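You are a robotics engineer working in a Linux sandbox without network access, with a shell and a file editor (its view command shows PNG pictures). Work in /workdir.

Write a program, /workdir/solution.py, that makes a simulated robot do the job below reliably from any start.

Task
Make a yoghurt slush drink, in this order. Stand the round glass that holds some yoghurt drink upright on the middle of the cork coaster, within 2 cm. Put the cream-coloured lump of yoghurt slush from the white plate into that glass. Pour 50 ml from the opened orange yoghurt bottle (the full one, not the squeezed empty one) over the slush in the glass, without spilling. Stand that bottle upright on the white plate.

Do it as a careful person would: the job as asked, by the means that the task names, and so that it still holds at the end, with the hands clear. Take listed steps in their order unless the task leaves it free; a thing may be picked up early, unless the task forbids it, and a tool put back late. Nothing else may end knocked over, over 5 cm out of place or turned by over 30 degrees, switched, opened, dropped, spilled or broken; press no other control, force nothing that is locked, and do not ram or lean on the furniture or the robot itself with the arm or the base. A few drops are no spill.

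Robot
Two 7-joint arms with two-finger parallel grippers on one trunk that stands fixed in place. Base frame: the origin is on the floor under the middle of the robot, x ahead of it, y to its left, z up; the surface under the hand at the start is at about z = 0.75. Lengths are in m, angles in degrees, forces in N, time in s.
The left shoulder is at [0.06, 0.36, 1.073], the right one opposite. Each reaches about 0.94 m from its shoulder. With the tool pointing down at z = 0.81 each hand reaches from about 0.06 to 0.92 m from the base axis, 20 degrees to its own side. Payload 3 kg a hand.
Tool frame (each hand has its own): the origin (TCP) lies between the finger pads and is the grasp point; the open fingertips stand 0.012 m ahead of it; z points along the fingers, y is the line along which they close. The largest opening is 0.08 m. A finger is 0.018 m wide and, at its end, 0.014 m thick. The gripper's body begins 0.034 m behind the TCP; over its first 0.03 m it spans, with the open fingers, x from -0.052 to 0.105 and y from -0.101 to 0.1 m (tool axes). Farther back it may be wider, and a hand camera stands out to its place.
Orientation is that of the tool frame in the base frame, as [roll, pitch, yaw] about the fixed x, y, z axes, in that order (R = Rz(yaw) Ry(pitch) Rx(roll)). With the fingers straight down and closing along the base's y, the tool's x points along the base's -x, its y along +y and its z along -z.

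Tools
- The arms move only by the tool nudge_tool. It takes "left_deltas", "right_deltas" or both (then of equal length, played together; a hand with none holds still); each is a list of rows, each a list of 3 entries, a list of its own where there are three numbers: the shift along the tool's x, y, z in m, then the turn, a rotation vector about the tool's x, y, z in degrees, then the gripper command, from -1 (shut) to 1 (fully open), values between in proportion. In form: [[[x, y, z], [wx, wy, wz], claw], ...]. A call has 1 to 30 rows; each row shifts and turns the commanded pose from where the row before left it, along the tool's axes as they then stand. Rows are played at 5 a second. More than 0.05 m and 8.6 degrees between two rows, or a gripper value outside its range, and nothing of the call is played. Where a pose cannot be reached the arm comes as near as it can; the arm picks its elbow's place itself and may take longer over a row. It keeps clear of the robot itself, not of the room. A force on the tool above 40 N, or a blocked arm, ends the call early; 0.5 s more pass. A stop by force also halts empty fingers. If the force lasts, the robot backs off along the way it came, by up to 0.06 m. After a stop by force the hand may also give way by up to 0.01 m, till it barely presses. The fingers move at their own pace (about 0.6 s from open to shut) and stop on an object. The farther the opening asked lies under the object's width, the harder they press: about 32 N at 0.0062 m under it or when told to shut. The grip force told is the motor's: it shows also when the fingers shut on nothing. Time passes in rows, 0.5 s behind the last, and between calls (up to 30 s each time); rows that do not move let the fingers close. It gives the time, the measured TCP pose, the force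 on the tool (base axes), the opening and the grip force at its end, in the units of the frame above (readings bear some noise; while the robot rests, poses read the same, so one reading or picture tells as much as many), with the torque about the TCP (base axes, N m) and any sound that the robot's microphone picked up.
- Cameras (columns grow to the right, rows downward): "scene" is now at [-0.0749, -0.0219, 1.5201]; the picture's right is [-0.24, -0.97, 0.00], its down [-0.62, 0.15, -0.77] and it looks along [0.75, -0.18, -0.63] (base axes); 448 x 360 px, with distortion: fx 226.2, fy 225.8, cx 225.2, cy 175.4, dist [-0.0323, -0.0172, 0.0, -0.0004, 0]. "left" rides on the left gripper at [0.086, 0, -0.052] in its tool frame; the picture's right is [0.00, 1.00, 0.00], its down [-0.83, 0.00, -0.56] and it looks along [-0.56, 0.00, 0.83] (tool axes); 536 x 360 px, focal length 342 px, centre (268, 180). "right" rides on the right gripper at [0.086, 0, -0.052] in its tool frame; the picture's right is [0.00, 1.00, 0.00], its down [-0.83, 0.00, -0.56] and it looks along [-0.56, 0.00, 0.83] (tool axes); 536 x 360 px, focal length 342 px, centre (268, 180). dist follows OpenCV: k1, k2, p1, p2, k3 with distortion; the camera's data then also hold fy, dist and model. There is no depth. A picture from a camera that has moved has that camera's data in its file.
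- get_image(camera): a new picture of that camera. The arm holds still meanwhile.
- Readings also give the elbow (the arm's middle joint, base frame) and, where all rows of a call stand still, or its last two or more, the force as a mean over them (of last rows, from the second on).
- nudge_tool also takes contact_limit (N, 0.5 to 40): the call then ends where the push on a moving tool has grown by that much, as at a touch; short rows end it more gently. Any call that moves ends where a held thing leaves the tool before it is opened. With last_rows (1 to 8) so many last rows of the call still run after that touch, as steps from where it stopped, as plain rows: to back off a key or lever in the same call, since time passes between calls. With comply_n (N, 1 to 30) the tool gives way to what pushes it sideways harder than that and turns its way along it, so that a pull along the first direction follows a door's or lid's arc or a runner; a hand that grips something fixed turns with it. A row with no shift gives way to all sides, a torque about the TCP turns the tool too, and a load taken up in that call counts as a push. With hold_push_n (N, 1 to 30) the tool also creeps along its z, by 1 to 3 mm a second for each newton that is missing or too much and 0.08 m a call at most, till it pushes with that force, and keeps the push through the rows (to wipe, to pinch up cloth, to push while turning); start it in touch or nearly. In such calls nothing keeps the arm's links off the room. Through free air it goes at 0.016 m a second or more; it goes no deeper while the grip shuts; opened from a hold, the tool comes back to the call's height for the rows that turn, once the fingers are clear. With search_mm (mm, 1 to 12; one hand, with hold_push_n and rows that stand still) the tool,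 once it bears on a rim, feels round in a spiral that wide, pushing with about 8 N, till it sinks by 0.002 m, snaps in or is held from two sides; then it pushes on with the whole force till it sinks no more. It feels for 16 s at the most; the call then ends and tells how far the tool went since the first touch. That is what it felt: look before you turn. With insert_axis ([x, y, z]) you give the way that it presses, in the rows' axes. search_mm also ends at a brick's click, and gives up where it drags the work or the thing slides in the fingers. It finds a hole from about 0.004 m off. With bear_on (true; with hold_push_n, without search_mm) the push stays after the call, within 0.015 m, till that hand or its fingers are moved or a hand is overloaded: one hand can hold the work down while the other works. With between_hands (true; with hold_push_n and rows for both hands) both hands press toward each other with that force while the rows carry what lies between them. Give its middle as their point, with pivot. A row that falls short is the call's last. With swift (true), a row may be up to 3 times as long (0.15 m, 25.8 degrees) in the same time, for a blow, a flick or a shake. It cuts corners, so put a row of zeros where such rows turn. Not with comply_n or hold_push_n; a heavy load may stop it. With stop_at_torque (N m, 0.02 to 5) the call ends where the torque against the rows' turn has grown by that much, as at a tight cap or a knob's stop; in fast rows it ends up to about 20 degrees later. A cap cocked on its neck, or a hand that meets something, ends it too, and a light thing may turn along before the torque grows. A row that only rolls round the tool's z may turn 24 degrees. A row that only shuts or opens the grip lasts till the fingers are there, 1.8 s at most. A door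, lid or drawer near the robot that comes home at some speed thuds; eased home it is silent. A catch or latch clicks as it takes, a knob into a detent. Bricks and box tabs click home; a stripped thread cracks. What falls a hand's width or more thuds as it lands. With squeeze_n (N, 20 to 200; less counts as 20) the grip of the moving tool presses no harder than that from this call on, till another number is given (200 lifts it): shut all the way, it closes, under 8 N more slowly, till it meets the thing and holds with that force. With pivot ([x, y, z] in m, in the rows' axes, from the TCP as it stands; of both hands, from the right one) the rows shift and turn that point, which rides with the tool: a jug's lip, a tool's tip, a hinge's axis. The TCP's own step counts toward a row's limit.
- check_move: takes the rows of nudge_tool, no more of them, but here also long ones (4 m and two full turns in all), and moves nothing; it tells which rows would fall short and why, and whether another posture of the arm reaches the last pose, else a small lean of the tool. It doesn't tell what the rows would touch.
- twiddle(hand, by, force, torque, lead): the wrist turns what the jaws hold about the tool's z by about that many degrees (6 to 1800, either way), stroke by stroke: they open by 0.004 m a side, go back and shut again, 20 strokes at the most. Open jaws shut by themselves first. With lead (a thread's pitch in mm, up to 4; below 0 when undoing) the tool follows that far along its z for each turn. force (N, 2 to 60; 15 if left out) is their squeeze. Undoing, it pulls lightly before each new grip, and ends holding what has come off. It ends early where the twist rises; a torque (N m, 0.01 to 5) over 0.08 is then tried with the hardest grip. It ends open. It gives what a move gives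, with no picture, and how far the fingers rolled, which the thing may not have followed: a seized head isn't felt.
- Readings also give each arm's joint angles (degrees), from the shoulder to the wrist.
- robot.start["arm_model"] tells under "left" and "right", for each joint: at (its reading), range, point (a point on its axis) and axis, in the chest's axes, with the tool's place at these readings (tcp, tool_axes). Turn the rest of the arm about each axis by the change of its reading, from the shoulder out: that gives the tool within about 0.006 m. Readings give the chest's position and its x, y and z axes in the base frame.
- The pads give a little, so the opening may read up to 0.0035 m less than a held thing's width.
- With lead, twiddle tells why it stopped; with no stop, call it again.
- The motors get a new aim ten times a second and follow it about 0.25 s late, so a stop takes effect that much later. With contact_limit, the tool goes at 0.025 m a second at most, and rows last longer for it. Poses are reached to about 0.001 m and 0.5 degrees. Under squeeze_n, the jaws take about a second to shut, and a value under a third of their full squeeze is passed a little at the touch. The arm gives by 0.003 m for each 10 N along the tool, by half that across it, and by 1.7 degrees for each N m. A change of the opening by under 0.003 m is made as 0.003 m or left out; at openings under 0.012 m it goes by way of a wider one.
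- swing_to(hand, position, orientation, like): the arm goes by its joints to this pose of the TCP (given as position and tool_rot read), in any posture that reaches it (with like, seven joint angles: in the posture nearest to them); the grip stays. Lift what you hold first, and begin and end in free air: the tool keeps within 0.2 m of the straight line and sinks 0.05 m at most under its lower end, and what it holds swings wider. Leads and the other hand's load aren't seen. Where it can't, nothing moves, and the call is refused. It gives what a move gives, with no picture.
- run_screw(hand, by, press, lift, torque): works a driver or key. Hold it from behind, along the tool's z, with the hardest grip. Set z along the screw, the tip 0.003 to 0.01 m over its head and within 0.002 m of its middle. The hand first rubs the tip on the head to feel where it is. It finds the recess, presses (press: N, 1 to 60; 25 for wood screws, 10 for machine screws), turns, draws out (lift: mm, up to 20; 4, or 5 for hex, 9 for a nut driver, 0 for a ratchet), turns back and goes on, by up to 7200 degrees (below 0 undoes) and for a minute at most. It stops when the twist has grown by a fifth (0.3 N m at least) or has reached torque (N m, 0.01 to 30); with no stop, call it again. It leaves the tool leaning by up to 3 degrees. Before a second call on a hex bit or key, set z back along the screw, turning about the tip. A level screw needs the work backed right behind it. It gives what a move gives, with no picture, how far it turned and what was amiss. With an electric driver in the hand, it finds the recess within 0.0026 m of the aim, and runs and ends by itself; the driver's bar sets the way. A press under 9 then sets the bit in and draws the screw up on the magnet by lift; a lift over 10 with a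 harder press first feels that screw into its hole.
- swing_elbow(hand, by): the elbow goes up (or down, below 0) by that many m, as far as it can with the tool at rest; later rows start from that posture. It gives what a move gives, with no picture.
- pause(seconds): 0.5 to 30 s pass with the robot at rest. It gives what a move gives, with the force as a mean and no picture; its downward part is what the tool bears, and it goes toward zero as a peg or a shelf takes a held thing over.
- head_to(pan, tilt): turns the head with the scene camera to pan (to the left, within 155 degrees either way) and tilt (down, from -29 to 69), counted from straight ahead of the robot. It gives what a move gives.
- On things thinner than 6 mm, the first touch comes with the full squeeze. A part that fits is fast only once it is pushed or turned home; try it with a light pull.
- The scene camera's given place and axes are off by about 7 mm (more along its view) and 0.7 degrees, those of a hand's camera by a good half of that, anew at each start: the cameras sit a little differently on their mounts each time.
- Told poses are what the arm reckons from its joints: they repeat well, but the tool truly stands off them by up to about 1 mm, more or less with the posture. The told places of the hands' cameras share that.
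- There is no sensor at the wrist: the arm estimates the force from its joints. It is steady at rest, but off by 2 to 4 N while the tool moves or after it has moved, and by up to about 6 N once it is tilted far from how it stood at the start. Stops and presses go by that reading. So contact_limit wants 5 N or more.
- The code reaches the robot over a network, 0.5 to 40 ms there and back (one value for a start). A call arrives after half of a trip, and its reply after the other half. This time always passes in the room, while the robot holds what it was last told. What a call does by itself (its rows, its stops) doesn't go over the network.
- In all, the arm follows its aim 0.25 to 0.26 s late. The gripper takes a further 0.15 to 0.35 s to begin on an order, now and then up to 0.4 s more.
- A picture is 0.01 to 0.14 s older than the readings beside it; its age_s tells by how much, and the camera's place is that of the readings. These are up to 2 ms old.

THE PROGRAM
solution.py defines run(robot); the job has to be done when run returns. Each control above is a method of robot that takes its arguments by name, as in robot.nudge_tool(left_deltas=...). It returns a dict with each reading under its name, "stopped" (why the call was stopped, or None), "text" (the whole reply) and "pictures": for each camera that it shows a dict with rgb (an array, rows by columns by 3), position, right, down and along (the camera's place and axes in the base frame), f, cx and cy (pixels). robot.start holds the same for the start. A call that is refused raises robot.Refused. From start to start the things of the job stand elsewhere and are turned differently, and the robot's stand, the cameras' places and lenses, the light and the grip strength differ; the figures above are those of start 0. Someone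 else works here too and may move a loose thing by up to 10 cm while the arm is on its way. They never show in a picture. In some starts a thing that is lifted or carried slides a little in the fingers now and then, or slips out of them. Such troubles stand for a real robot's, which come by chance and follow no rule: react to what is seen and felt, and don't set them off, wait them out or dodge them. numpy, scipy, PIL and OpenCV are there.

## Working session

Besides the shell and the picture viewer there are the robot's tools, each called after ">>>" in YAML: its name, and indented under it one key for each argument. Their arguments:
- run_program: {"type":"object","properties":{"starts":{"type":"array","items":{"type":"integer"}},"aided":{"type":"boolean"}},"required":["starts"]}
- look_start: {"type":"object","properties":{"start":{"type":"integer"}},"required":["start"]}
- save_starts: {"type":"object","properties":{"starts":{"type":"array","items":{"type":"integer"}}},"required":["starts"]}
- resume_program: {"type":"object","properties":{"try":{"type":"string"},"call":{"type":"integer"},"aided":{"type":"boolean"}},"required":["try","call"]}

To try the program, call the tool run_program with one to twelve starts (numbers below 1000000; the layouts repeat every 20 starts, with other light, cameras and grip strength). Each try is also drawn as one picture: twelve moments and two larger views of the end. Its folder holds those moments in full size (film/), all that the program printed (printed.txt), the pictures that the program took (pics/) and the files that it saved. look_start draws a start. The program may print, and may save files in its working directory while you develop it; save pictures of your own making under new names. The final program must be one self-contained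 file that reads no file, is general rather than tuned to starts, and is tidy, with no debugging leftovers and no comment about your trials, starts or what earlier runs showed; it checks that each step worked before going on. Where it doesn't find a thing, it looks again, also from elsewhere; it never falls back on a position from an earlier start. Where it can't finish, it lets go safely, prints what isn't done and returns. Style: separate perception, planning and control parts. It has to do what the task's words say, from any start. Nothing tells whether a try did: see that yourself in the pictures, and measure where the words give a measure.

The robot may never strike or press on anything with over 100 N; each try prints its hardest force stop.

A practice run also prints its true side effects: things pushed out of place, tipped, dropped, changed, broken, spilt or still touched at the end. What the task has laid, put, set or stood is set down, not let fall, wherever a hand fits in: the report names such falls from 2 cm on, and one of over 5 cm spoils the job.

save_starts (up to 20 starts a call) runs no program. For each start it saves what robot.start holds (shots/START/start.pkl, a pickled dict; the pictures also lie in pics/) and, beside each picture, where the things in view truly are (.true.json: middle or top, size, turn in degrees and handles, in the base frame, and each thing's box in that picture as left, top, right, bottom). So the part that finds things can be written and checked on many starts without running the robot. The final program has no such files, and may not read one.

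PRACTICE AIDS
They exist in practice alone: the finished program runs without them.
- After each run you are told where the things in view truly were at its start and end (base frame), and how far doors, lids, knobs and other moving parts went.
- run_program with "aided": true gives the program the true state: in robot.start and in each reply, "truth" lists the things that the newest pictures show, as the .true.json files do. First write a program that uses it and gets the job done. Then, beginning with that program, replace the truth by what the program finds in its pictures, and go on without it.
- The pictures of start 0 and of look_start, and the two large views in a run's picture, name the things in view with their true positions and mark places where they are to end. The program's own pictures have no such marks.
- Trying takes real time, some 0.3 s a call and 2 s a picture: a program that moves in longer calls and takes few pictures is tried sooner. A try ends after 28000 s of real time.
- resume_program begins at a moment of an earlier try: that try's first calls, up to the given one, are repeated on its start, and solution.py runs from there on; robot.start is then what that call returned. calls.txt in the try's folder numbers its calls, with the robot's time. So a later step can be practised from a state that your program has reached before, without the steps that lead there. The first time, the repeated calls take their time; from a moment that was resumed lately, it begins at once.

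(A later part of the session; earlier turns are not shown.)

View /workdir/pics/m4.png

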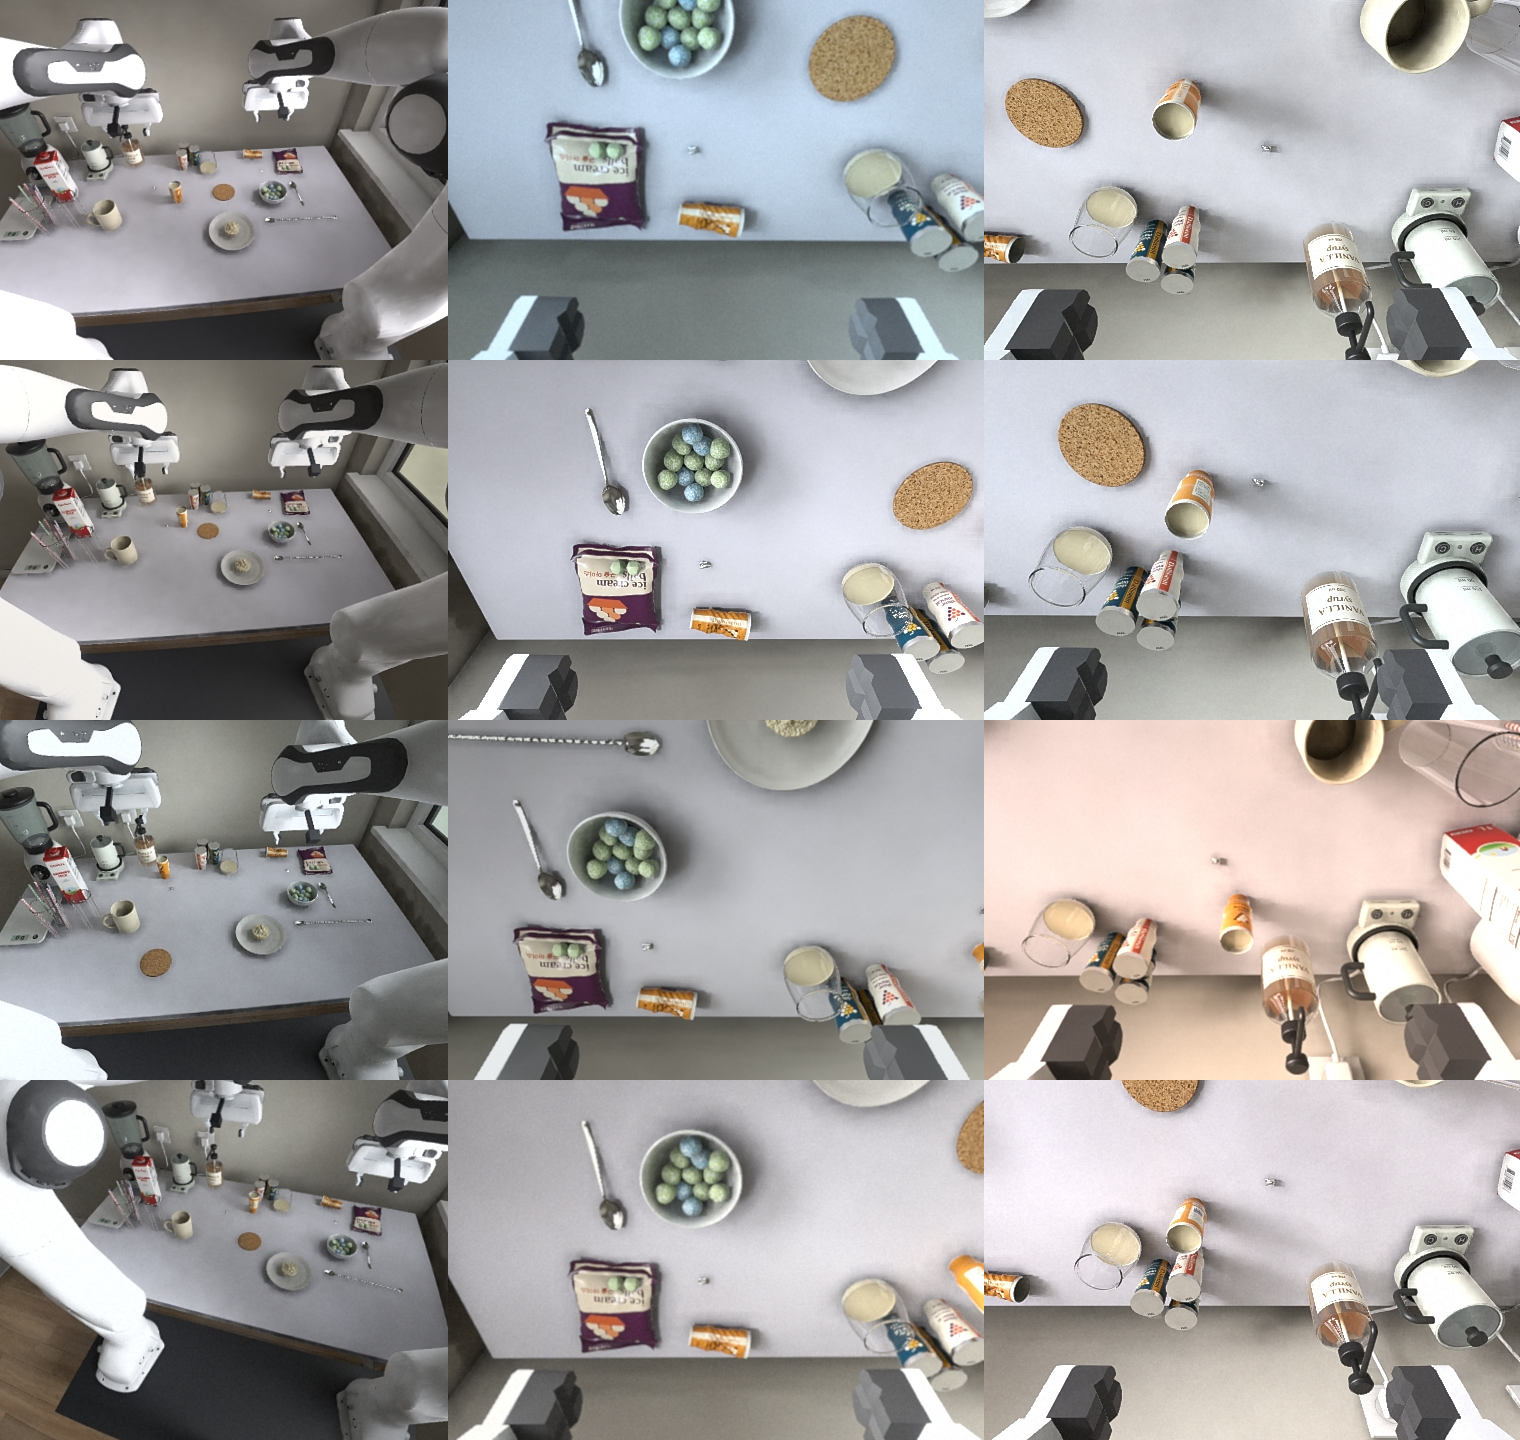

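```bash
mkdir -p /workdir/dev; cd /workdir; cat > dev/lib0.py <<'E'
import numpy as np, pickle, time
from scipy.spatial.transform import Rotation as Rot
from PIL import Image
def Rm(rpy): return Rot.from_euler('xyz', rpy, degrees=True).as_matrix()
DOWN = np.diag([-1.,1.,-1.])
def Rz(a): return Rot.from_euler('z', a, degrees=True).as_matrix()
def Ry(a): return Rot.from_euler('y', a, degrees=True).as_matrix()
def Rx(a): return Rot.from_euler('x', a, degrees=True).as_matrix()
class Ctl:
    def __init__(s, robot):
        s.r=robot; s.last=robot.start; s.claw={'left':1.,'right':1.}; s.n=0
    def pose(s,h): return np.array(s.last[h+'_position']), Rm(s.last[h+'_tool_rot'])
    def rows(s,h,p,R,claw,step=0.04,rstep=8):
        p0,R0=s.pose(h); rv=Rot.from_matrix(R0.T@R).as_rotvec()
        n=int(max(1,np.ceil(np.linalg.norm(p-p0)/step),np.ceil(np.degrees(np.linalg.norm(rv))/rstep)))
        rows=[];Rc=R0
        for i in range(n):
            rows.append([(Rc.T@(p-p0)/n).tolist(),(np.degrees(rv)/n).tolist(),claw]); Rc=Rc@Rot.from_rotvec(rv/n).as_matrix()
        return rows
    def go(s,h,p,R=None,claw=None,step=0.04,rstep=8,**kw):
        if R is None: R=s.pose(h)[1]
        if claw is not None: s.claw[h]=claw
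        rows=s.rows(h,np.array(p,float),R,s.claw[h],step,rstep)
        for i in range(0,len(rows),30):
            s.last=s.r.nudge_tool(**{h+'_deltas':rows[i:i+30]},**kw)
            if s.last['stopped']: print('STOPPED',s.last['stopped']); break
        q,Q=s.pose(h)
        print('go',h,np.round(p,4),'err',np.round((q-p)*1000,1),round(np.degrees(Rot.from_matrix(Q.T@R).magnitude()),2),'F',s.last[h+'_ft_force'],'T',s.last[h+'_ft_torque'],'w',s.last[h+'_grip_width'],'t',s.last['time_s'],s.last[h+'_joint angles'],list(s.last.get('pictures',{})))
        return s.last
    def pic(s,c,name=None):
        r=s.r.get_image(camera=c); p=r['pictures'][c]
        s.n+=1
        pickle.dump({'pic':p,'truth':r.get('truth'),'read':{k:v for k,v in r.items() if k!='pictures'}},open(f'p{s.n:02d}_{name or c}.pkl','wb'))
        return p
def truth(rep):
    return {t['name']:t for t in rep['truth']}
E
cat dev/lib0.py > solution.py; cat >> solution.py <<'E'
def run(robot):
    c=Ctl(robot)
    print(robot.start['truth'])
    T=truth(robot.start)
    g=np.array(T['round glass']['centre']); l=np.array(T['lump of yoghurt slush']['centre']); b=np.array(T['opened yoghurt bottle']['centre'])
    r=c.go('right',l+[0.03,0,0.13],DOWN)
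    print(r['text']); print({k:v for k,v in r.items() if k not in('text','pictures')})
    c.pic('right')
    c.go('right',l+[-0.05,0,0.07],Ry(-35)@DOWN); c.pic('right')
    c.go('right',l+[-0.0,0,0.15],Ry(-35)@DOWN)
    c.go('right',g+[-0.12,0,0.10],Ry(-35)@DOWN); c.pic('right')
    c.go('right',g+[-0.12,0,0.02],Ry(-45)@DOWN); c.pic('right')
    c.go('right',g+[-0.1,0,0.18],DOWN); c.pic('right')
    c.go('right',g+[0,0,0.12],DOWN); c.pic('right')
    c.go('right',[0.55,-0.33,1.1],DOWN)
    c.go('left',b+[0.0,0,0.15],DOWN); c.pic('left')
    c.go('left',b+[-0.1,-0.05,0.15],DOWN); 
    c.go('left',b+[-0.08,-0.05,0.05],Rz(25)@Ry(-45)@DOWN); c.pic('left')
    r=robot.pause(seconds=1); print(r['text'])
    r=robot.check_move(left_deltas=[[[0,0,-0.1],[0,0,0],1],[[0,0,1.1],[0,0,0],1]]); print(r)
    r=robot.head_to(pan=0,tilt=45); print(r['text'], list(r.get('pictures',{})))
    print([m for m in dir(robot) if not m.startswith('_')])
E
```

```text
(no output)
```

>>> run_program:
  starts: [0]
  aided: true

```text
start 0: the program ran to its end; ended at 25 s after 22 calls; force stops 0; side effects: none; picture: runs/002_start0/film.png
truly, at the start (base frame, m): round glass middle [0.852, -0.159, 0.796], turned -90.0 degrees; coaster middle [0.58, 0.002, 0.753], turned 48.0 degrees; lump of yoghurt slush middle [0.49, -0.23, 0.777], turned -90.0 degrees; opened yoghurt bottle middle [0.754, 0.256, 0.799], turned -10.0 degrees; side plate middle [0.49, -0.23, 0.76], turned -90.0 degrees; green ice cream ball middle [0.631, -0.388, 0.779], turned -50.0 degrees; blue ice cream ball middle [0.613, -0.42, 0.779], turned -10.0 degrees; green ice cream ball middle [0.668, -0.388, 0.779], turned -90.0 degrees; blue ice cream ball middle [0.63, -0.408, 0.767],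 turned 110.0 degrees; green ice cream ball middle [0.65, -0.395, 0.767], turned 70.0 degrees; small bowl middle [0.65, -0.42, 0.773], turned -90.0 degrees; green ice cream ball middle [0.628, -0.433, 0.767], turned 150.0 degrees; green ice cream ball middle [0.65, -0.42, 0.767], turned -90.0 degrees; blue ice cream ball middle [0.687, -0.421, 0.779], turned -130.0 degrees; mug middle [0.57, 0.245, 0.797], turned 110.0 degrees; green ice cream ball middle [0.671, -0.408, 0.767], turned 30.0 degrees
truly, at the end (base frame, m): round glass middle [0.852, -0.159, 0.796], turned -90.0 degrees; coaster middle [0.58, 0.002, 0.753], turned 48.0 degrees; lump of yoghurt slush middle [0.49, -0.23, 0.777], turned -90.0 degrees; opened yoghurt bottle middle [0.754, 0.256, 0.799], turned -10.0 degrees; side plate middle [0.49, -0.23, 0.76], turned -90.0 degrees; mug middle [0.57, 0.245, 0.797], turned 110.0 degrees; cold key of the frother middle [0.839, 0.336, 0.772], slid to -0.0 (shut 0.0, open 0.002); milk carton middle [0.735, 0.45, 0.866], turned -78.0 degrees; hot key of the frother middle [0.839, 0.384, 0.772], slid to -0.0 (shut 0.0, open 0.002); vanilla syrup bottle middle [0.935, 0.195, 0.838], turned -90.0 degrees; syrup pump middle [0.918, 0.195, 0.959], slid to -0.0 (shut 0.0, open 0.013); pint glass middle [0.569, 0.461, 0.825], turned -90.0 degrees; frother jug middle [0.91, 0.339, 0.834], turned -90.0 degrees; milk frother middle [0.895, 0.36, 0.768], turned -90.0 degrees; frother lid middle [0.91, 0.36, 0.898], turned -90.0 degrees; foil lid of the white yoghurt bottle middle [0.879, -0.04, 0.846]
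truly, parts that move: syrup pump slides from 0 (shut) to 13 (open) mm: -0 at the start, -0 to -0 on the way, -0 at the end; cold key of the frother slides from 0 (shut) to 2 (open) mm: -0 at the start, -0 to -0 on the way, -0 at the end; hot key of the frother slides from 0 (shut) to 2 (open) mm: -0 at the start, -0 to -0 on the way, -0 at the end
e': 'mug', 'centre': [0.57, 0.245, 0.797], 'size': [0.116, 0.078, 0.095], 'yaw': 110.0, 'tilt': 0, 'foot_top_z': [0.75, 0.845], 'handles': [[0.552, 0.295, 0.805]]}, {'name': 'tall glass', 'centre': [0.59, 0.35, 0.825], 'size': [0.064, 0.062, 0.15], 'yaw': -90.0, 'tilt': 0, 'foot_top_z': [0.75, 0.9]}, {'name': 'cold key of the frother', 'centre': [0.839, 0.336, 0.772], 'handles': [[0.839, 0.336, 0.773]], 'moves': 'slides', 'axis': [0.0, 0.0, -1.0], 'now': -0.0, 'shut_open': [0.0, 0.002]}, {'name': 'paper straw', 'centre': [0.572, 0.431, 0.858], 'size': [0.197, 0.006, 0.006], 'yaw': -84.0, 'tilt': 84, 'foot_top_z': [0.76, 0.957]}, {'name': 'milk carton', 'centre': [0.735, 0.45, 0.866], 'size': [0.069, 0.069, 0.233], 'yaw': -78.0, 'tilt': 0, 'foot_top_z': [0.75, 0.983]}, {'name': 'hot key of the frother', 'centre': [0.839, 0.384, 0.772], 'handles': [[0.839, 0.384, 0.773]], 'moves': 'slides', 'axis': [0.0, 0.0, -1.0], 'now': -0.0, 'shut_open': [0.0, 0.002]}, {'name': 'vanilla syrup bottle', 'centre': [0.935, 0.195, 0.838], 'size': [0.086, 0.086, 0.177], 'yaw': -90.0, 'tilt': 0, 'foot_top_z': [0.75, 0.927]}, {'name': 'paper straw', 'centre': [0.6, 0.457, 0.858], 'size': [0.197, 0.006, 0.006], 'yaw': -14.0, 'tilt': 95, 'foot_top_z': [0.76, 0.957]}, {'name': 'paper straw', 'centre': [0.598, 0.471, 0.858], 'size': [0.197, 0.006, 0.006], 'yaw': 15.0, 'tilt': 95, 'foot_top_z': [0.76, 0.957]}, {'name': 'pint glass', 'centre': [0.569, 0.461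, 0.825], 'size': [0.087, 0.084, 0.15], 'yaw': -90.0, 'tilt': 0, 'foot_top_z': [0.75, 0.9]}, {'name': 'frother jug', 'centre': [0.91, 0.339, 0.834], 'size': [0.13, 0.088, 0.112], 'yaw': -90.0, 'tilt': 0, 'foot_top_z': [0.778, 0.89], 'handles': [[0.91, 0.282, 0.845]]}], 'pictures': {}}
time_s: 24.9
left_position: [0.6735, 0.2058, 0.8489]
left_tool_rot: [179.7, 44.9, -155.4]
left_ft_force: [1.3, 3.5, -1.3]
left_ft_torque: [-0.26, -0.27, -0.12]
left_grip_width: 0.0802
left_grasp_force: 0.0
left_joint angles: [69.5, 48.9, -58.2, 123.8, -42.7, -4.3, 101.2]
left_elbow: [0.2192, 0.135, 1.248]
right_position: [0.5501, -0.3295, 1.0996]
right_tool_rot: [-179.9, 0.1, 179.9]
right_ft_force: [1.0, 0.0, 0.0]
right_ft_torque: [0.13, 0.06, -0.04]
right_grip_width: 0.0802
right_grasp_force: 0.1
right_joint angles: [-91.1, 45.8, 110.6, 123.6, -43.1, 79.9, 36.6]
right_elbow: [0.133, -0.568, 1.3141]
chest position: [0.0, -0.0001, 1.073]
chest axes: [[1.0, 0.0, 0.0], [0.0, 1.0, 0.0], [0.0, 0.0, 1.0]]
head pan, tilt: [-0.1, 44.9] []
['Refused', 'start']
```

```bash
cd /workdir; ls runs/002_start0 runs/002_start0/pics; cut -c1-900 runs/002_start0/printed.txt | grep -v "^\[{'name" | head -60; cat runs/002_start0/calls.txt | cut -c1-200
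```

```text
runs/002_start0:
calls.txt
film
film.png
p01_right.pkl
p02_right.pkl
p03_right.pkl
p04_right.pkl
p05_right.pkl
p06_right.pkl
p07_left.pkl
p08_left.pkl
pics
printed.txt
solution.py

runs/002_start0/pics:
000_left.json
000_left.png
000_right.json
000_right.png
000_scene.json
000_scene.png
002_right.json
002_right.png
005_right.json
005_right.png
008_right.json
008_right.png
010_right.json
010_right.png
013_right.json
013_right.png
015_right.json
015_right.png
019_left.json
019_left.png
023_left.json
023_left.png
go right [ 0.52  -0.23   0.907] err [ 0.1 -0.4  0.1] 0.1 F [1.1, -0.7, 1.5] T [0.04, -0.05, 0.13] w 0.0802 t 1.7 [5.7, 3.9, 10.0, 141.4, -1.3, 34.8, 16.8] []
time_s: 1.7
left_position: [0.592, 0.1109, 1.1112]
left_tool_rot: [179.9, 0.0, -180.0]
left_ft_force: [0.1, -0.1, -0.3]
left_ft_torque: [-0.06, 0.01, 0.15]
left_grip_width: 0.0802
left_grasp_force: 0.1
left_joint angles: [20.5, 5.4, 4.7, 105.8, -0.5, 68.9, 25.4]
left_elbow: [0.1622, 0.3152, 1.3801]
right_position: [0.5201, -0.2304, 0.9071]
right_tool_rot: [-179.9, 0.0, 180.0]
right_ft_force: [1.1, -0.7, 1.5]
right_ft_torque: [0.04, -0.05, 0.13]
right_grip_width: 0.0802
right_grasp_force: 0.0
right_joint angles: [5.7, 3.9, 10.0, 141.4, -1.3, 34.8, 16.8]
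right_elbow: [0.161, -0.336, 1.3831]
right joints allow a turn about the tool's z of: [100.0, -220.0]
chest position: [-0.0001, -0.0, 1.0731]
chest axes: [[1.0, 0.0, 0.0001], [0.0, 1.0, 0.0001], [-0.0001, -0.0001, 1.0]]
head pan, tilt: [-13.8, 39.3]
{'stopped': None, 'time_s': 1.7, 'left_position': [0.592, 0.1109, 1.1112], 'left_tool_rot': [179.9, 0.0, -180.0], 'left_ft_force': [0.1, -0.1, -0.3], 'left_ft_torque': [-0.06, 0.01, 0.15], 'left_grip_width': 0.0802, 'left_grasp_force': 0.1, 'left_joint angles': [20.5, 5.4, 4.7, 105.8, -0.5, 68.9, 25.4], 'left_elbow': [0.1622, 0.3152, 1.3801], 'right_position': [0.5201, -0.2304, 0.9071], 'right_tool_rot': [-179.9, 0.0, 180.0], 'right_ft_force': [1.1, -0.7, 1.5], 'right_ft_torque': [0.04, -0.05, 0.13], 'right_grip_width': 0.0802, 'right_grasp_force': 0.0, 'right_joint angles': [5.7, 3.9, 10.0, 141.4, -1.3, 34.8, 16.8], 'right_elbow': [0.161, -0.336, 1.3831], "right joints allow a turn about the tool's z of": [100.0, -220.0], 'chest position': [-0.0001, -0.0, 1.0731], 'chest axes': [[1.0, 0.0, 0.0001], [0.0, 1.0, 0.0001], [-0.0001, -0.0001, 1.0]], 'head pan, tilt': [-13.8, 39.3], 'truth': [
go right [ 0.44  -0.23   0.847] err [-0.3  0.9  0.3] 0.32 F [0.3, -1.5, -0.9] T [0.03, -0.18, -0.11] w 0.0802 t 5.5 [-73.8, 32.6, 81.5, 158.4, -127.1, 37.6, 118.1] []
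go right [ 0.49  -0.23   0.927] err [ 0.7 -0.6 -0.7] 0.71 F [0.2, -2.7, 0.7] T [0.31, -0.18, -0.03] w 0.0802 t 6.7 [-87.4, 37.2, 96.9, 154.2, -105.9, 37.4, 94.7] []
go right [ 0.732 -0.159  0.896] err [-0.4 -0.1  1.5] 0.33 F [0.6, -1.4, 2.1] T [0.24, 0.1, 0.19] w 0.0802 t 8.6 [-39.1, 56.8, 64.6, 107.2, -101.4, 44.2, 78.2] []
go right [ 0.732 -0.159  0.816] err [ 1.3 -0.6  0.3] 0.66 F [0.3, -0.1, 1.1] T [-0.02, 0.04, -0.03] w 0.0802 t 9.7 [-34.3, 63.1, 56.5, 105.7, -129.3, 42.3, 99.8] []
go right [ 0.752 -0.159  0.976] err [-0.3  0.9  0.5] 0.44 F [0.6, 0.1, 0.2] T [-0.03, 0.04, -0.19] w 0.0802 t 11.5 [-27.6, 62.4, 72.9, 76.5, -58.6, 81.8, 42.0] []
go right [ 0.852 -0.159  0.916] err [-13.   -1.2   8.5] 0.54 F [0.9, -0.8, 2.1] T [0.26, 0.27, -0.11] w 0.0802 t 13.2 [3.3, 78.4, 56.5, 22.4, -55.2, 88.7, 22.2] []
go right [ 0.55 -0.33  1.1 ] err [-0.3  0.1 -1. ] 0.17 F [0.9, -0.9, 0.4] T [-0.01, -0.12, -0.1] w 0.0802 t 17.2 [-91.2, 45.9, 110.7, 123.7, -43.2, 79.9, 36.6] []
go left [0.754 0.256 0.949] err [ 0.6 -0.2  0.8] 0.22 F [3.4, 0.0, -0.8] T [-0.08, 0.36, -0.08] w 0.0802 t 19.1 [9.2, 34.0, -0.9, 87.7, 0.7, 58.4, 8.1] []
go left [0.654 0.206 0.949] err [-0.3  0.8 -1.3] 0.41 F [1.2, 1.3, 1.3] T [-0.04, 0.0, 0.16] w 0.0802 t 20.2 [14.0, 18.9, 0.5, 112.3, -0.4, 48.4, 14.8] []
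go left [0.674 0.206 0.849] err [-0.8 -1.5 -0. ] 0.42 F [1.0, 2.8, -1.2] T [-0.17, -0.17, 0.13] w 0.0802 t 22.2 [69.2, 48.6, -57.9, 123.8, -42.9, -4.4, 101.2] []
time_s: 23.8
left_position: [0.6735, 0.2058, 0.8488]
left_tool_rot: [179.7, 44.9, -155.4]
left_ft_force: [1.3, 3.4, -1.3]
left_mean force: [1.34, 3.42, -1.32]
left_ft_torque: [-0.25, -0.28, -0.11]
left_grip_width: 0.0802
left_grasp_force: 0.1
left_joint angles: [69.5, 48.9, -58.2, 123.8, -42.7, -4.3, 101.2]
left_elbow: [0.2192, 0.135, 1.248]
right_position: [0.5501, -0.3295, 1.0995]
right_tool_rot: [-179.9, 0.1, 179.9]
right_ft_force: [1.0, -0.2, -0.1]
right_mean force: [0.94, -0.14, -0.07]
right_ft_torque: [0.14, 0.06, -0.05]
right_grip_width: 0.0802
right_grasp_force: 0.2
right_joint angles: [-91.1, 45.8, 110.6, 123.6, -43.1, 79.9, 36.6]
right_elbow: [0.133, -0.568, 1.3141]
chest position: [0.0, -0.0001, 1.073]
chest axes: [[1.0, 0.0, 0.0], [0.0, 1.0, 0.0], [0.0, 0.0, 1.0]]
head pan, tilt: [-13.8, 39.3]
{'stopped': None, 'text': 'left hand would fall short: row 2 (row 2: joint 2 at its end (1 is at the shoulder); short by 0.676 m and 0.0 degrees; no clear posture reaches the last pose from here)', 'left hand would fall short': 'row 2 (row 2: joint 2 at its end (1 is at the shoulder); short by 0.676 m and 0.0 degrees; no clear posture reaches the last pose from here)', 'truth': [{'name': 'round glass', 'centre': [0.852, -0.159, 0.796], 'size': [0.081, 0.08, 0.092], 'yaw': -90.0, 'tilt': 0, 'foot_top_z': [0.75, 0.842]}, {'name': 'coaster', 'centre': [0.58, 0.002, 0.753], 'size': [0.1, 0.1, 0.006], 'yaw': 48.0, 'tilt': 0, 'foot_top_z': [0.75, 0.756]}, {'name': 'lump of yoghurt slush', 'centre': [0.49, -0.23, 0.777], 'size': [0.059, 0.058, 0.042], 'yaw': -90.0, 'tilt': 0, 'foot_top_z': [0.756, 0.798]}, {'name': 'opened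 yoghurt bottle', 'centre': [0.754, 0.256, 0.799], 'size': [0.046, 0.046,
time_s: 24.9
left_position: [0.6735, 0.2058, 0.8489]
left_tool_rot: [179.7, 44.9, -155.4]
left_ft_force: [1.3, 3.5, -1.3]
1 1.7 s nudge_tool
2 1.8 s get_image
3 5.5 s nudge_tool
4 5.5 s get_image
5 6.7 s nudge_tool
6 8.6 s nudge_tool
7 8.6 s get_image
8 9.7 s nudge_tool
9 9.7 s get_image
10 11.5 s nudge_tool
11 11.5 s get_image
12 13.2 s nudge_tool
13 13.2 s get_image
14 17.2 s nudge_tool
15 19.1 s nudge_tool
16 19.1 s get_image
17 20.2 s nudge_tool
18 22.2 s nudge_tool
19 22.2 s get_image
20 23.8 s pause
21 23.8 s check_move
22 24.9 s head_to
```

```bash
cd /workdir; cat > dev/mont.py <<'E'
import sys
from PIL import Image
out=sys.argv[1]; cols=int(sys.argv[2]); fs=sys.argv[3:]
ims=[Image.open(f).convert('RGB') for f in fs]
w=max(i.width for i in ims);h=max(i.height for i in ims)
W=Image.new('RGB',(w*cols,h*((len(ims)+cols-1)//cols)))
for k,i in enumerate(ims): W.paste(i,(w*(k%cols),h*(k//cols)))
W.save(out)
E
cd runs/002_start0/pics; python3 /workdir/dev/mont.py /workdir/pics/a.png 3 002_right.png 005_right.png 008_right.png 010_right.png 013_right.png 015_right.png 019_left.png 023_left.png
```

```text
(no output)
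```

View /workdir/pics/a.png

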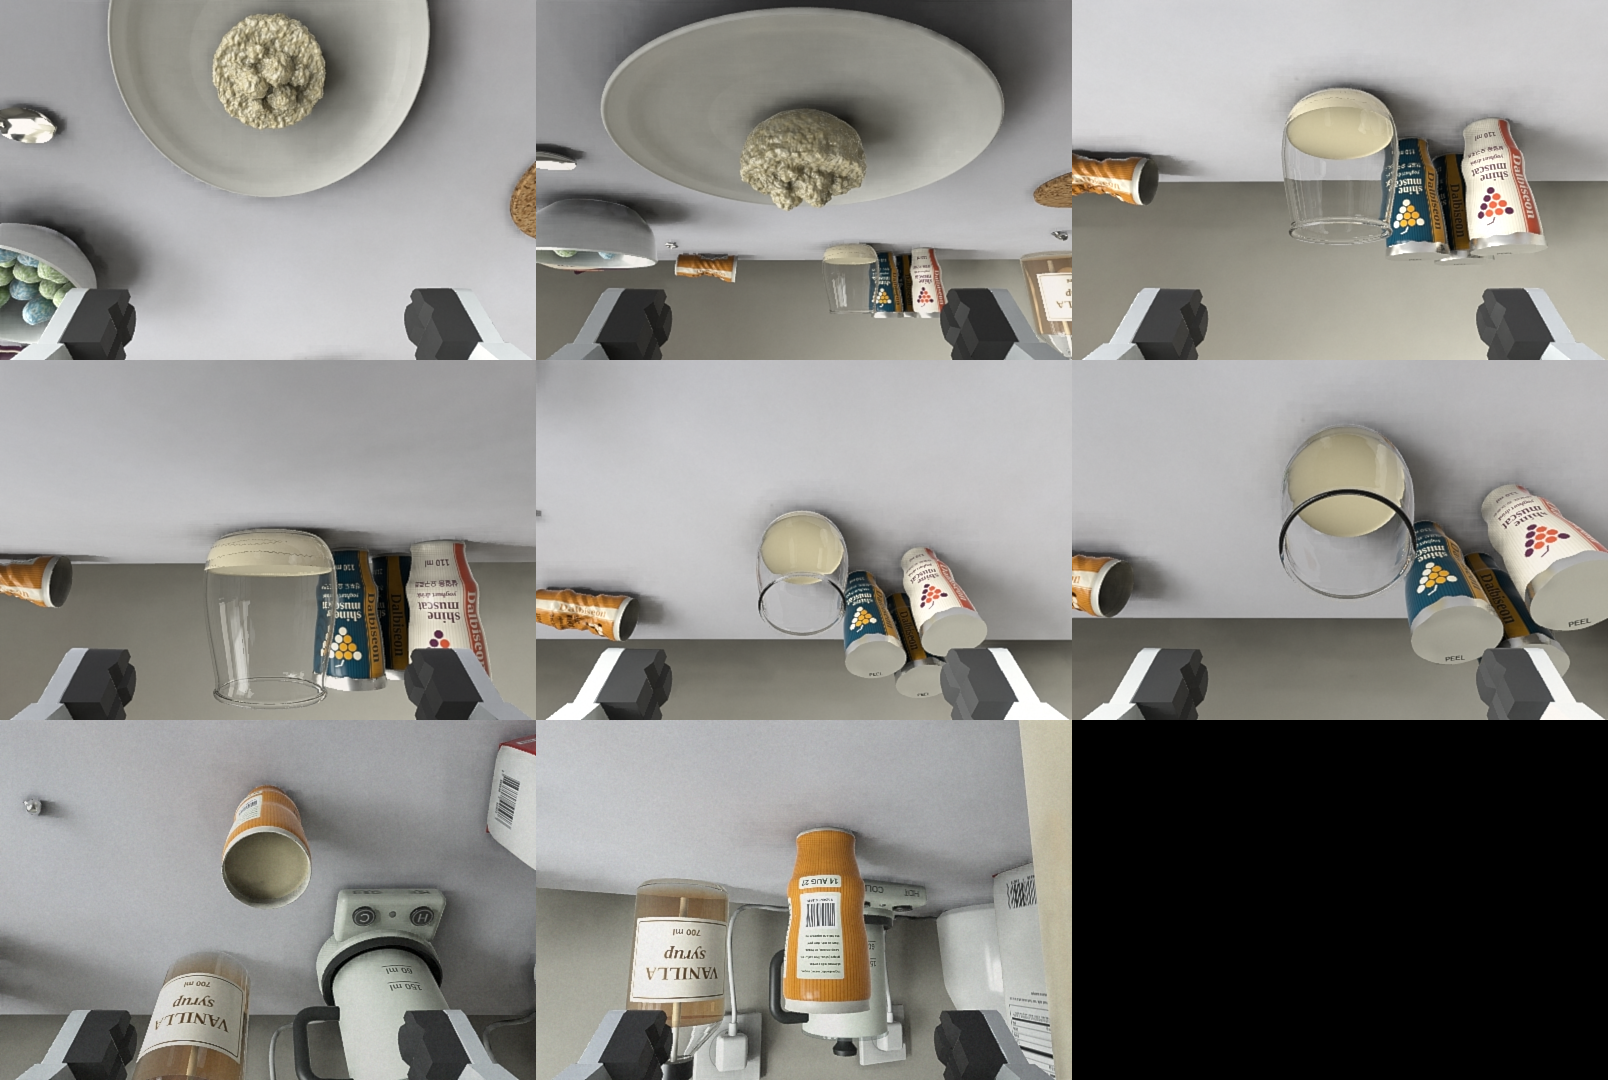

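```bash
cd /workdir; cat > dev/cam.py <<'E'
import numpy as np, cv2, pickle
def proj(p,X):
    X=np.atleast_2d(X)-p['position']
    x=X@p['right'];y=X@p['down'];z=X@p['along']
    a=x/z;b=y/z
    if 'dist' in p:
        k1,k2,p1,p2,k3=p['dist'];r2=a*a+b*b;s=1+k1*r2+k2*r2*r2+k3*r2**3
        a,b=a*s+2*p1*a*b+p2*(r2+2*a*a),b*s+p1*(r2+2*b*b)+2*p2*a*b
    return np.stack([p['cx']+p['f']*a,p['cy']+p.get('fy',p['f'])*b],-1)
def ortho(p,origin,u,v,ur,vr,res):
    us=np.arange(ur[0],ur[1],res);vs=np.arange(vr[1],vr[0],-res)
    U,V=np.meshgrid(us,vs)
    X=np.array(origin)+U[...,None]*np.array(u)+V[...,None]*np.array(v)
    q=proj(p,X.reshape(-1,3)).reshape(*U.shape,2).astype(np.float32)-0.5
    return cv2.remap(p['rgb'],q[...,0],q[...,1],cv2.INTER_CUBIC)
def grid(im,ur,vr,res,step=0.01):
    im=im.copy(); ov=im.copy()
    for u in np.arange(np.ceil(ur[0]/step)*step,ur[1],step):
        x=int(round((u-ur[0])/res)); cv2.line(ov,(x,0),(x,im.shape[0]),(255,0,0) if abs(u)<1e-6 else (0,0,255),1)
    for v in np.arange(np.ceil(vr[0]/step)*step,vr[1],step):
        y=int(round((vr[1]-v)/res)); cv2.line(ov,(0,y),(im.shape[1],y),(255,0,0) if abs(v)<1e-6 else (0,0,255),1)
    return cv2.addWeighted(im,0.75,ov,0.25,0)
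def side(p,c,ur=(-0.05,0.05),vr=(-0.01,0.11),res=0.0002):
    d=np.array(c)-p['position'];d[2]=0;d/=np.linalg.norm(d)
    u=np.array([d[1],-d[0],0])
    return grid(ortho(p,c,u,[0,0,1],ur,vr,res),ur,vr,res)
E
cat > dev/m1.py <<'E'
import sys;sys.path.insert(0,'/workdir/dev')
from cam import *
from PIL import Image
L=lambda f:pickle.load(open('runs/002_start0/'+f,'rb'))['pic']
ims=[side(L('p04_right.pkl'),[0.852,-0.159,0.75]),side(L('p08_left.pkl'),[0.754,0.256,0.75]),side(L('p02_right.pkl'),[0.49,-0.23,0.75])]
for f in ['p04_right.pkl','p08_left.pkl','p02_right.pkl']: print(L(f)['position'])
Image.fromarray(np.hstack(ims)).save('pics/a.png')
E
python3 dev/m1.py
```

```text
[ 0.6361 -0.1588  0.7913]
[0.5836 0.1638 0.8244]
[ 0.3398 -0.2289  0.8399]
```

View /workdir/pics/a.png

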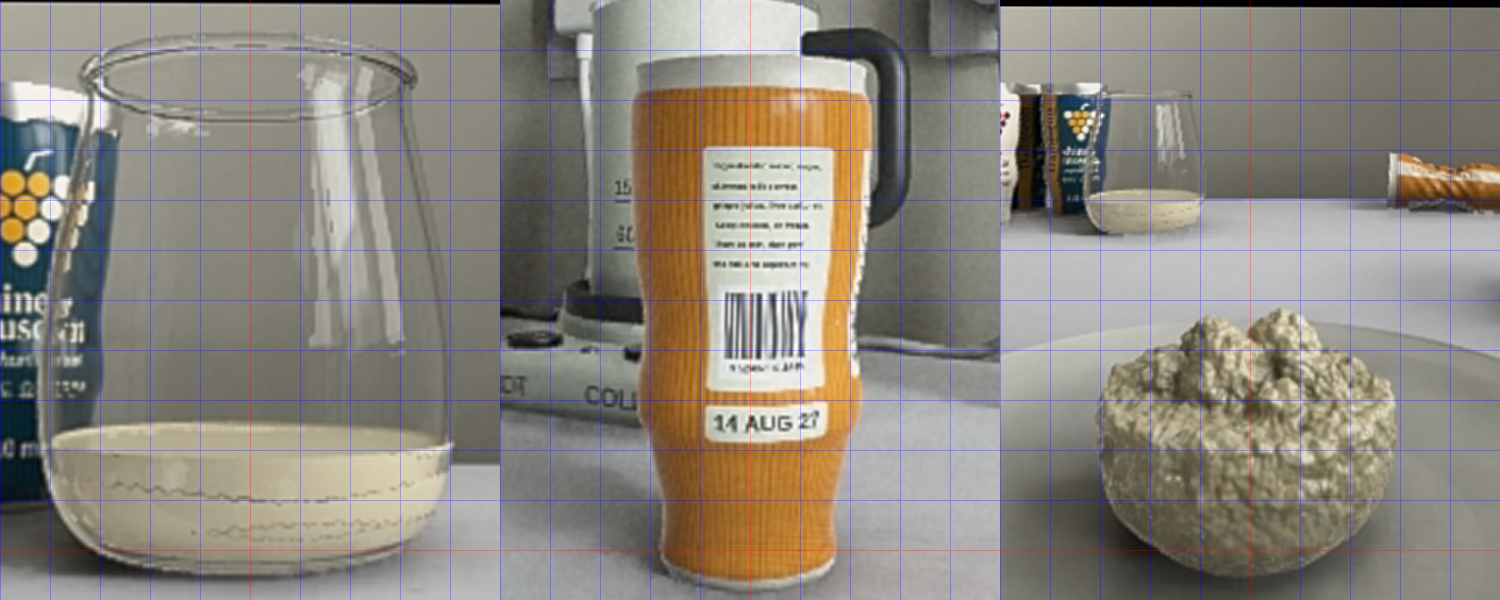

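```bash
cd /workdir; cat > dev/kin.py <<'E'
import numpy as np
from scipy.spatial.transform import Rotation as Rot
def skew(a): return np.array([[0,-a[2],a[1]],[a[2],0,-a[0]],[-a[1],a[0],0]])
class Kin:
    def __init__(s,start,hand):
        m=start['arm_model'][hand]; A=np.array(start['chest axes']).T; o=np.array(start['chest position'])
        s.at=np.array(m['at']); s.lo,s.hi=np.array(m['range']).T
        s.pts=np.array(m['point'])@A.T+o; ax=np.array(m['axis'])@A.T; s.ax=ax/np.linalg.norm(ax,axis=1)[:,None]
        s.tcp=A@np.array(m['tcp'])+o; s.R=Rot.from_matrix(A@np.array(m['tool_axes']).T).as_matrix()
        s.K=np.array([skew(a) for a in s.ax]); s.K2=s.K@s.K
    def fk(s,q):
        q=np.radians(np.atleast_2d(q)-s.at); n=len(q)
        R=np.tile(np.eye(3),(n,1,1)); t=np.zeros((n,3)); P=np.zeros((n,7,3)); A=np.zeros((n,7,3))
        for j in range(7):
            P[:,j]=R@s.pts[j]+t; A[:,j]=R@s.ax[j]
            Rj=np.eye(3)+np.sin(q[:,j])[:,None,None]*s.K[j]+(1-np.cos(q[:,j]))[:,None,None]*s.K2[j]
            R=R@Rj; t=P[:,j]-R@s.pts[j]
        return R@s.tcp+t,R@s.R,P,A
    def ik(s,p,R,q0,iters=60,pull=0.0,rest=None):
        q=np.array(np.atleast_2d(q0),float); n=len(q)
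        mid=(s.lo+s.hi)/2 if rest is None else rest
        for it in range(iters):
            x,Q,P,A=s.fk(q)
            e=np.hstack([p-x,0.3*Rot.from_matrix(R@Q.transpose(0,2,1)).as_rotvec()])
            J=np.concatenate([np.cross(A,x[:,None]-P),0.3*A],2).transpose(0,2,1)
            Jp=J.transpose(0,2,1)@np.linalg.inv(J@J.transpose(0,2,1)+2e-4*np.eye(6))
            dq=(Jp@e[...,None])[...,0]
            if pull and it<iters-8:
                u=(q-(s.lo+s.hi)/2)/((s.hi-s.lo)/2)
                g=-pull*(u**3*2+0.3*np.radians(q-mid)*np.array([1,0,1,0,1,0,0])*0.5)
                dq+=g-(Jp@(J@g[...,None]))[...,0]
            dq*=np.minimum(1,0.35/np.maximum(1e-9,np.abs(dq).max(1)))[:,None]
            q=np.clip(q+np.degrees(dq),s.lo,s.hi)
        x,Q,P,A=s.fk(q)
        err=np.linalg.norm(p-x,axis=1)+0.3*Rot.from_matrix(R@Q.transpose(0,2,1)).magnitude()
        return q,err
def tool(az,pitch,top):
    a,b=np.radians(az),np.radians(pitch)
    h=np.array([np.cos(a),np.sin(a),0]);up=np.array([0,0,1.])
    z=np.cos(b)*h-np.sin(b)*up; x=(np.sin(b)*h+np.cos(b)*up)*(1 if top else -1)
    return np.stack([x,np.cross(z,x),z],1)
E
cat > dev/k1.py <<'E'
import sys;sys.path.insert(0,'/workdir/dev')
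from kin import *
import pickle,json
np.set_printoptions(precision=0,suppress=True,linewidth=200)
st=pickle.load(open('shots/0/start.pkl','rb'))
K=Kin(st,'left')
print(K.fk([69.5, 48.9, -58.2, 123.8, -42.7, -4.3, 101.2])[0]*1000)
azs=np.arange(-180,180,15)
rng=np.random.default_rng(0)
def marg(p,pitch,top):
    out=[]
    R=np.array([tool(a,pitch,top) for a in azs]); best=np.full(len(azs),-1.);bq=np.zeros((len(azs),7))
    for q7 in (-170,-60,60):
        q0=np.tile([np.degrees(np.arctan2(0.36-p[1],p[0]-0.06)),20,0,110,0,50,q7],(len(azs),1))
        q,e=K.ik(np.array(p),R,q0,pull=0.2)
        m=np.minimum(q-K.lo,K.hi-q).min(1); m[e>0.001]=-1
        b=m>best;best[b]=m[b];bq[b]=q[b]
    return best,bq
print(' '*40,azs)
for name,p in [('b0',[0.754,0.256,0.828]),('b13',[0.695,0.401,0.828]),('b19',[0.833,0.157,0.828]),('b2',[0.706,-0.084,0.828]),('b3',[0.514,0.131,0.828]),('plate17',[0.49,-0.28,0.835]),('plate18',[0.44,-0.08,0.835])]:
    for top in (1,0):
        print(f'{name:10s} top={top} 40'.ljust(40),' '.join(f'{x:4.0f}' for x in marg(p,40,top)[0]))
for name,p in [('c18',[0.296,0.117,0.88]),('c3',[0.746,0.036,0.88]),('c16',[0.633,-0.148,0.88]),('c17',[0.382,-0.084,0.88]),('c0',[0.58,0,0.88])]:
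    for top in (1,0):
      for pitch in (40,115):
        print(f'{name:10s} top={top} {pitch}'.ljust(40),' '.join(f'{x:4.0f}' for x in marg(p,pitch,top)[0]))
E
time python3 dev/k1.py
```

```text
[[673. 206. 849.]]
                                         [-180 -165 -150 -135 -120 -105  -90  -75  -60  -45  -30  -15    0   15   30   45   60   75   90  105  120  135  150  165]
b0         top=1 40                        -1   -1   -1   -1   32   42   49   54   56   50   42   22   26   45   53   55   53   48   41   30   -1   -1   -1   -1
b0         top=0 40                        -1   -1   -1   -1   31   41   47   51   53   52   41   25   24   23   31   26   26   23   13    2   -1   -1   -1   -1
b13        top=1 40                        -1   -1   -1   34   42   49   55   60   63   59   53   28   13   21   40   58   60   60   57   52   46   38   28   -1
b13        top=0 40                        -1   -1   -1   33   41   47   53   57   60   59   51   29   17    5   26   28   27   26   25   15    6    4    8   -1
b19        top=1 40                        -1   -1   -1   -1   -1   -1   31   39   43   44   33   14   36   43   42   39   31   -1   -1   -1   -1   -1   -1   -1
b19        top=0 40                        -1   -1   -1   -1   -1   -1   30   37   41   41   37   37   20   29   24   24   22   -1   -1   -1   -1   -1   -1   -1
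b2         top=1 40                        -1   -1   -1   -1   27   38   44   46   41   34   12   43   46   45   41   33   -1   -1   -1   -1   -1   -1   -1   -1
b2         top=0 40                        -1   -1   -1   -1   26   36   41   43   36   42   37   21   28   25   26   19   -1   -1   -1   -1   -1   -1   -1   -1
b3         top=1 40                        57   60   63   59   51   44   39   37   35   17    5   11   30   35   38   43   49   56   64   61   58   56   55   55
b3         top=0 40                        50   53   58   57   50   44   39   37   35   19    6    3   20   10   32   29   28   18   14   22   29   37   45   47
plate17    top=1 40                        -1   -1   21   37   44   47   48   34    9   44   50   50   47   42   32   -1   -1   -1   -1   -1   -1   -1   -1   -1
plate17    top=0 40                        -1   -1   20   35   40   43   40   40   38   14   26   28   28   24   14   -1   -1   -1   -1   -1   -1   -1   -1   -1
plate18    top=1 40                        51   56   60   61   54   50   49   33   12   14   26   46   49   53   59   62   58   53   48   44   41   40   42   46
plate18    top=0 40                        46   50   55   58   53   49   48   34   15    9   18    7   34   30   29   17    9   11   18   26   35   35   37   41
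c18        top=1 40                        35   30   24   18   13    8    4    9    5   -1    4    4    5    8   13   19   25   31   36   39   42   42   41   39
c18        top=1 115                       -1    3    8   13   17   21    5   13   21   24   24   22   20   18   15   12    9    7    6    6    8    7   13    6
c18        top=0 40                        34   30   24   18   13    8    4    2    1    2    6    9    4   -1    0    3    8   20   32   39   43   43   41   38
c18        top=0 115                        5    6    8   11   14   18   20   23   24   24   24   22   20   18   15   12    9    7    6    6   10   14   10    6
c3         top=1 40                        -1   -1   -1   -1   33   45   51   51   51   36   36   45   46   56   54   49   41   21   -1   -1   -1   -1   -1   -1
c3         top=1 115                       55   53   49   44   33   20    5   -1   -1   -1   -1   -1   -1   -1   -1   36   43   48   52   55   56   54   51   52
c3         top=0 40                        -1   -1   -1   -1   32   43   48   52   45   42   43   15   26   33   31   31   20   10   -1   -1   -1   -1   -1   -1
c3         top=0 115                       56   56   54   51   47   42   32   -1   -1   -1   -1   -1   -1   -1   -1   36   44   44   34   24   16   35   50   54
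c16        top=1 40                        -1   -1   -1   32   44   50   49   49   34   12   45   49   55   53   47   39   -1   -1   -1   -1   -1   -1   -1   -1
c16        top=1 115                       53   49   42   30   17   -1   -1   -1   -1   -1   -1   -1   -1   -1   33   41   47   50   53   55   54   52   53   55
c16        top=0 40                        -1   -1   -1   30   41   47   50   43   39   41   16   28   33   32   28   18   -1   -1   -1   -1   -1   -1   -1   -1
c16        top=0 115                       54   53   50   45   38   -1   -1   -1   -1   -1   -1   -1   -1   -1   34   42   41   32   21   17   36   49   53   55
c17        top=1 40                        62   67   59   51   45   41   40   28   18   20   35   39   41   47   54   62   65   60   56   53   52   52   54   58
c17        top=1 115                       25   17   14   17   16   17   27   36   46   54   62   63   59   55   50   46   42   39   37   35   31   31   36   37
c17        top=0 40                        56   61   57   50   44   41   40   29   11   15    9   14   25   24   28   17    9   16   24   33   43   44   47   51
c17        top=0 115                       42   45   49   53   58   62   65   67   68   68   66   64   60   56   51   47   43   37   33   39   38   38   39   40
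c0         top=1 40                        36   45   52   58   64   63   57   55   44   23   24   37   54   56   61   66   61   55   48   40   27   -1   -1   -1
c0         top=1 115                       46   53   50   40   30   20   10   17   27   37   48   51   54   58   61   65   66   61   57   52   44   39   37   40
c0         top=0 40                        34   42   49   55   60   61   56   55   45   26   22   17   21   36   33   30   19   11    2    8   11   -1   -1   -1
c0         top=0 115                       55   57   61   65   68   65   62   60   58   56   56   57   59   61   64   65   56   47   37   27   40   49   46   49
real	0m2.262s
user	0m2.329s
sys	0m0.060s
```

```bash
cd /workdir; cat >> dev/lib0.py <<'E'
def rpy(R): return Rot.from_matrix(R).as_euler('xyz',degrees=True).tolist()
def tr(rep,*names):
    for t in rep.get('truth',[]):
        if any(n in t['name'] for n in names): print('   TRUTH',{k:v for k,v in t.items() if k not in('box',)})
def extra(rep):
    print('   ',{k:v for k,v in rep.items() if not any(k.endswith(e) for e in('position','tool_rot','angles','elbow','axes','tilt','text','truth','pictures','z of'))})
def swing(c,h,p,R,K=None):
    kw={}
    if K is not None:
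        q0=np.array([[np.degrees(np.arctan2(K.pts[0][1]-p[1],p[0]-0.06))*(1 if h=='left' else -1),20,0,110,0,50,q7] for q7 in(-170,-60,60)])
        q,e=K.ik(np.array(p),np.array([R]*3),q0,pull=0.2); m=np.minimum(q-K.lo,K.hi-q).min(1); m[e>0.001]=-1
        kw['like']=q[m.argmax()].tolist(); print('like',np.round(q[m.argmax()]),m.max())
    c.last=c.r.swing_to(hand=h,position=list(map(float,p)),orientation=rpy(R),**kw)
    print('swing',h,c.last[h+'_position'],c.last[h+'_joint angles'],c.last['stopped'],c.last['time_s'])
E
cat dev/lib0.py dev/kin.py > solution.py; cat >> solution.py <<'E'
def run(robot):
    c=Ctl(robot); KL=Kin(robot.start,'left'); KR=Kin(robot.start,'right')
    T=truth(robot.start)
    g=np.array(T['round glass']['centre']); l=np.array(T['lump of yoghurt slush']['centre']); b=np.array(T['opened yoghurt bottle']['centre']); co=np.array(T['coaster']['centre'])
    R=tool(10,72,0); z=R[:,2]
    gp=np.array([g[0],g[1],0.829])
    c.go('left',[0.55,0.35,1.15],DOWN)
    c.go('right',gp-0.1*z,R); c.pic('right')
    c.go('right',gp,R,step=0.015); c.pic('right')
    extra(c.go('right',gp,R,claw=-1,squeeze_n=25)); 
    extra(robot.pause(seconds=1))
    extra(c.go('right',gp+[0,0,0.025],R,step=0.008)); c.pic('right'); extra(robot.pause(seconds=1))
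    cp=np.array([co[0],co[1],0.829+0.006])
    c.go('right',cp+[0,0,0.02],R,step=0.02); c.pic('right')
    extra(c.go('right',cp+[0,0,-0.004],R,step=0.003,contact_limit=6)); tr(c.last,'round')
    p=c.pose('right')[0]
    c.go('right',p,R,claw=1); c.go('right',p-0.1*z,R); r=robot.get_image(camera='right'); tr(r,'round','coaster')
    c.go('right',l+[0,0,0.16],DOWN)
    swing(c,'left',[co[0]-0.08,co[1]+0.12,1.0],tool(-55,50,0),KL)
    c.go('left',[co[0]-0.07,co[1]+0.10,0.86],tool(-55,50,0)); c.pic('left')
    lp=np.array([l[0],l[1],0.782])
    c.go('right',lp,DOWN,step=0.02); c.pic('right')
    for w in (0.064,0.061,0.058,0.055):
        extra(c.go('right',lp,DOWN,claw=w/0.04-1,squeeze_n=20))
    c.pic('right'); tr(c.last,'lump')
    extra(c.go('right',lp+[0,0,0.12],DOWN,step=0.015)); c.pic('right');  tr(robot.get_image(camera='right'),'lump')
    extra(c.go('right',[co[0],co[1],0.9],DOWN,step=0.02)); c.pic('right'); c.pic('left')
    extra(c.go('right',[co[0],co[1],0.863],DOWN,step=0.003,contact_limit=5)); c.pic('right'); c.pic('left'); tr(robot.get_image(camera='left'),'lump','round')
    extra(c.go('right',c.pose('right')[0],DOWN,claw=1)); c.pic('left'); tr(robot.get_image(camera='left'),'lump','round')
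    extra(c.go('right',[co[0],co[1],0.98],DOWN,step=0.02)); c.pic('right'); c.pic('left');tr(robot.get_image(camera='left'),'lump','round')
E
```

```text
(no output)
```

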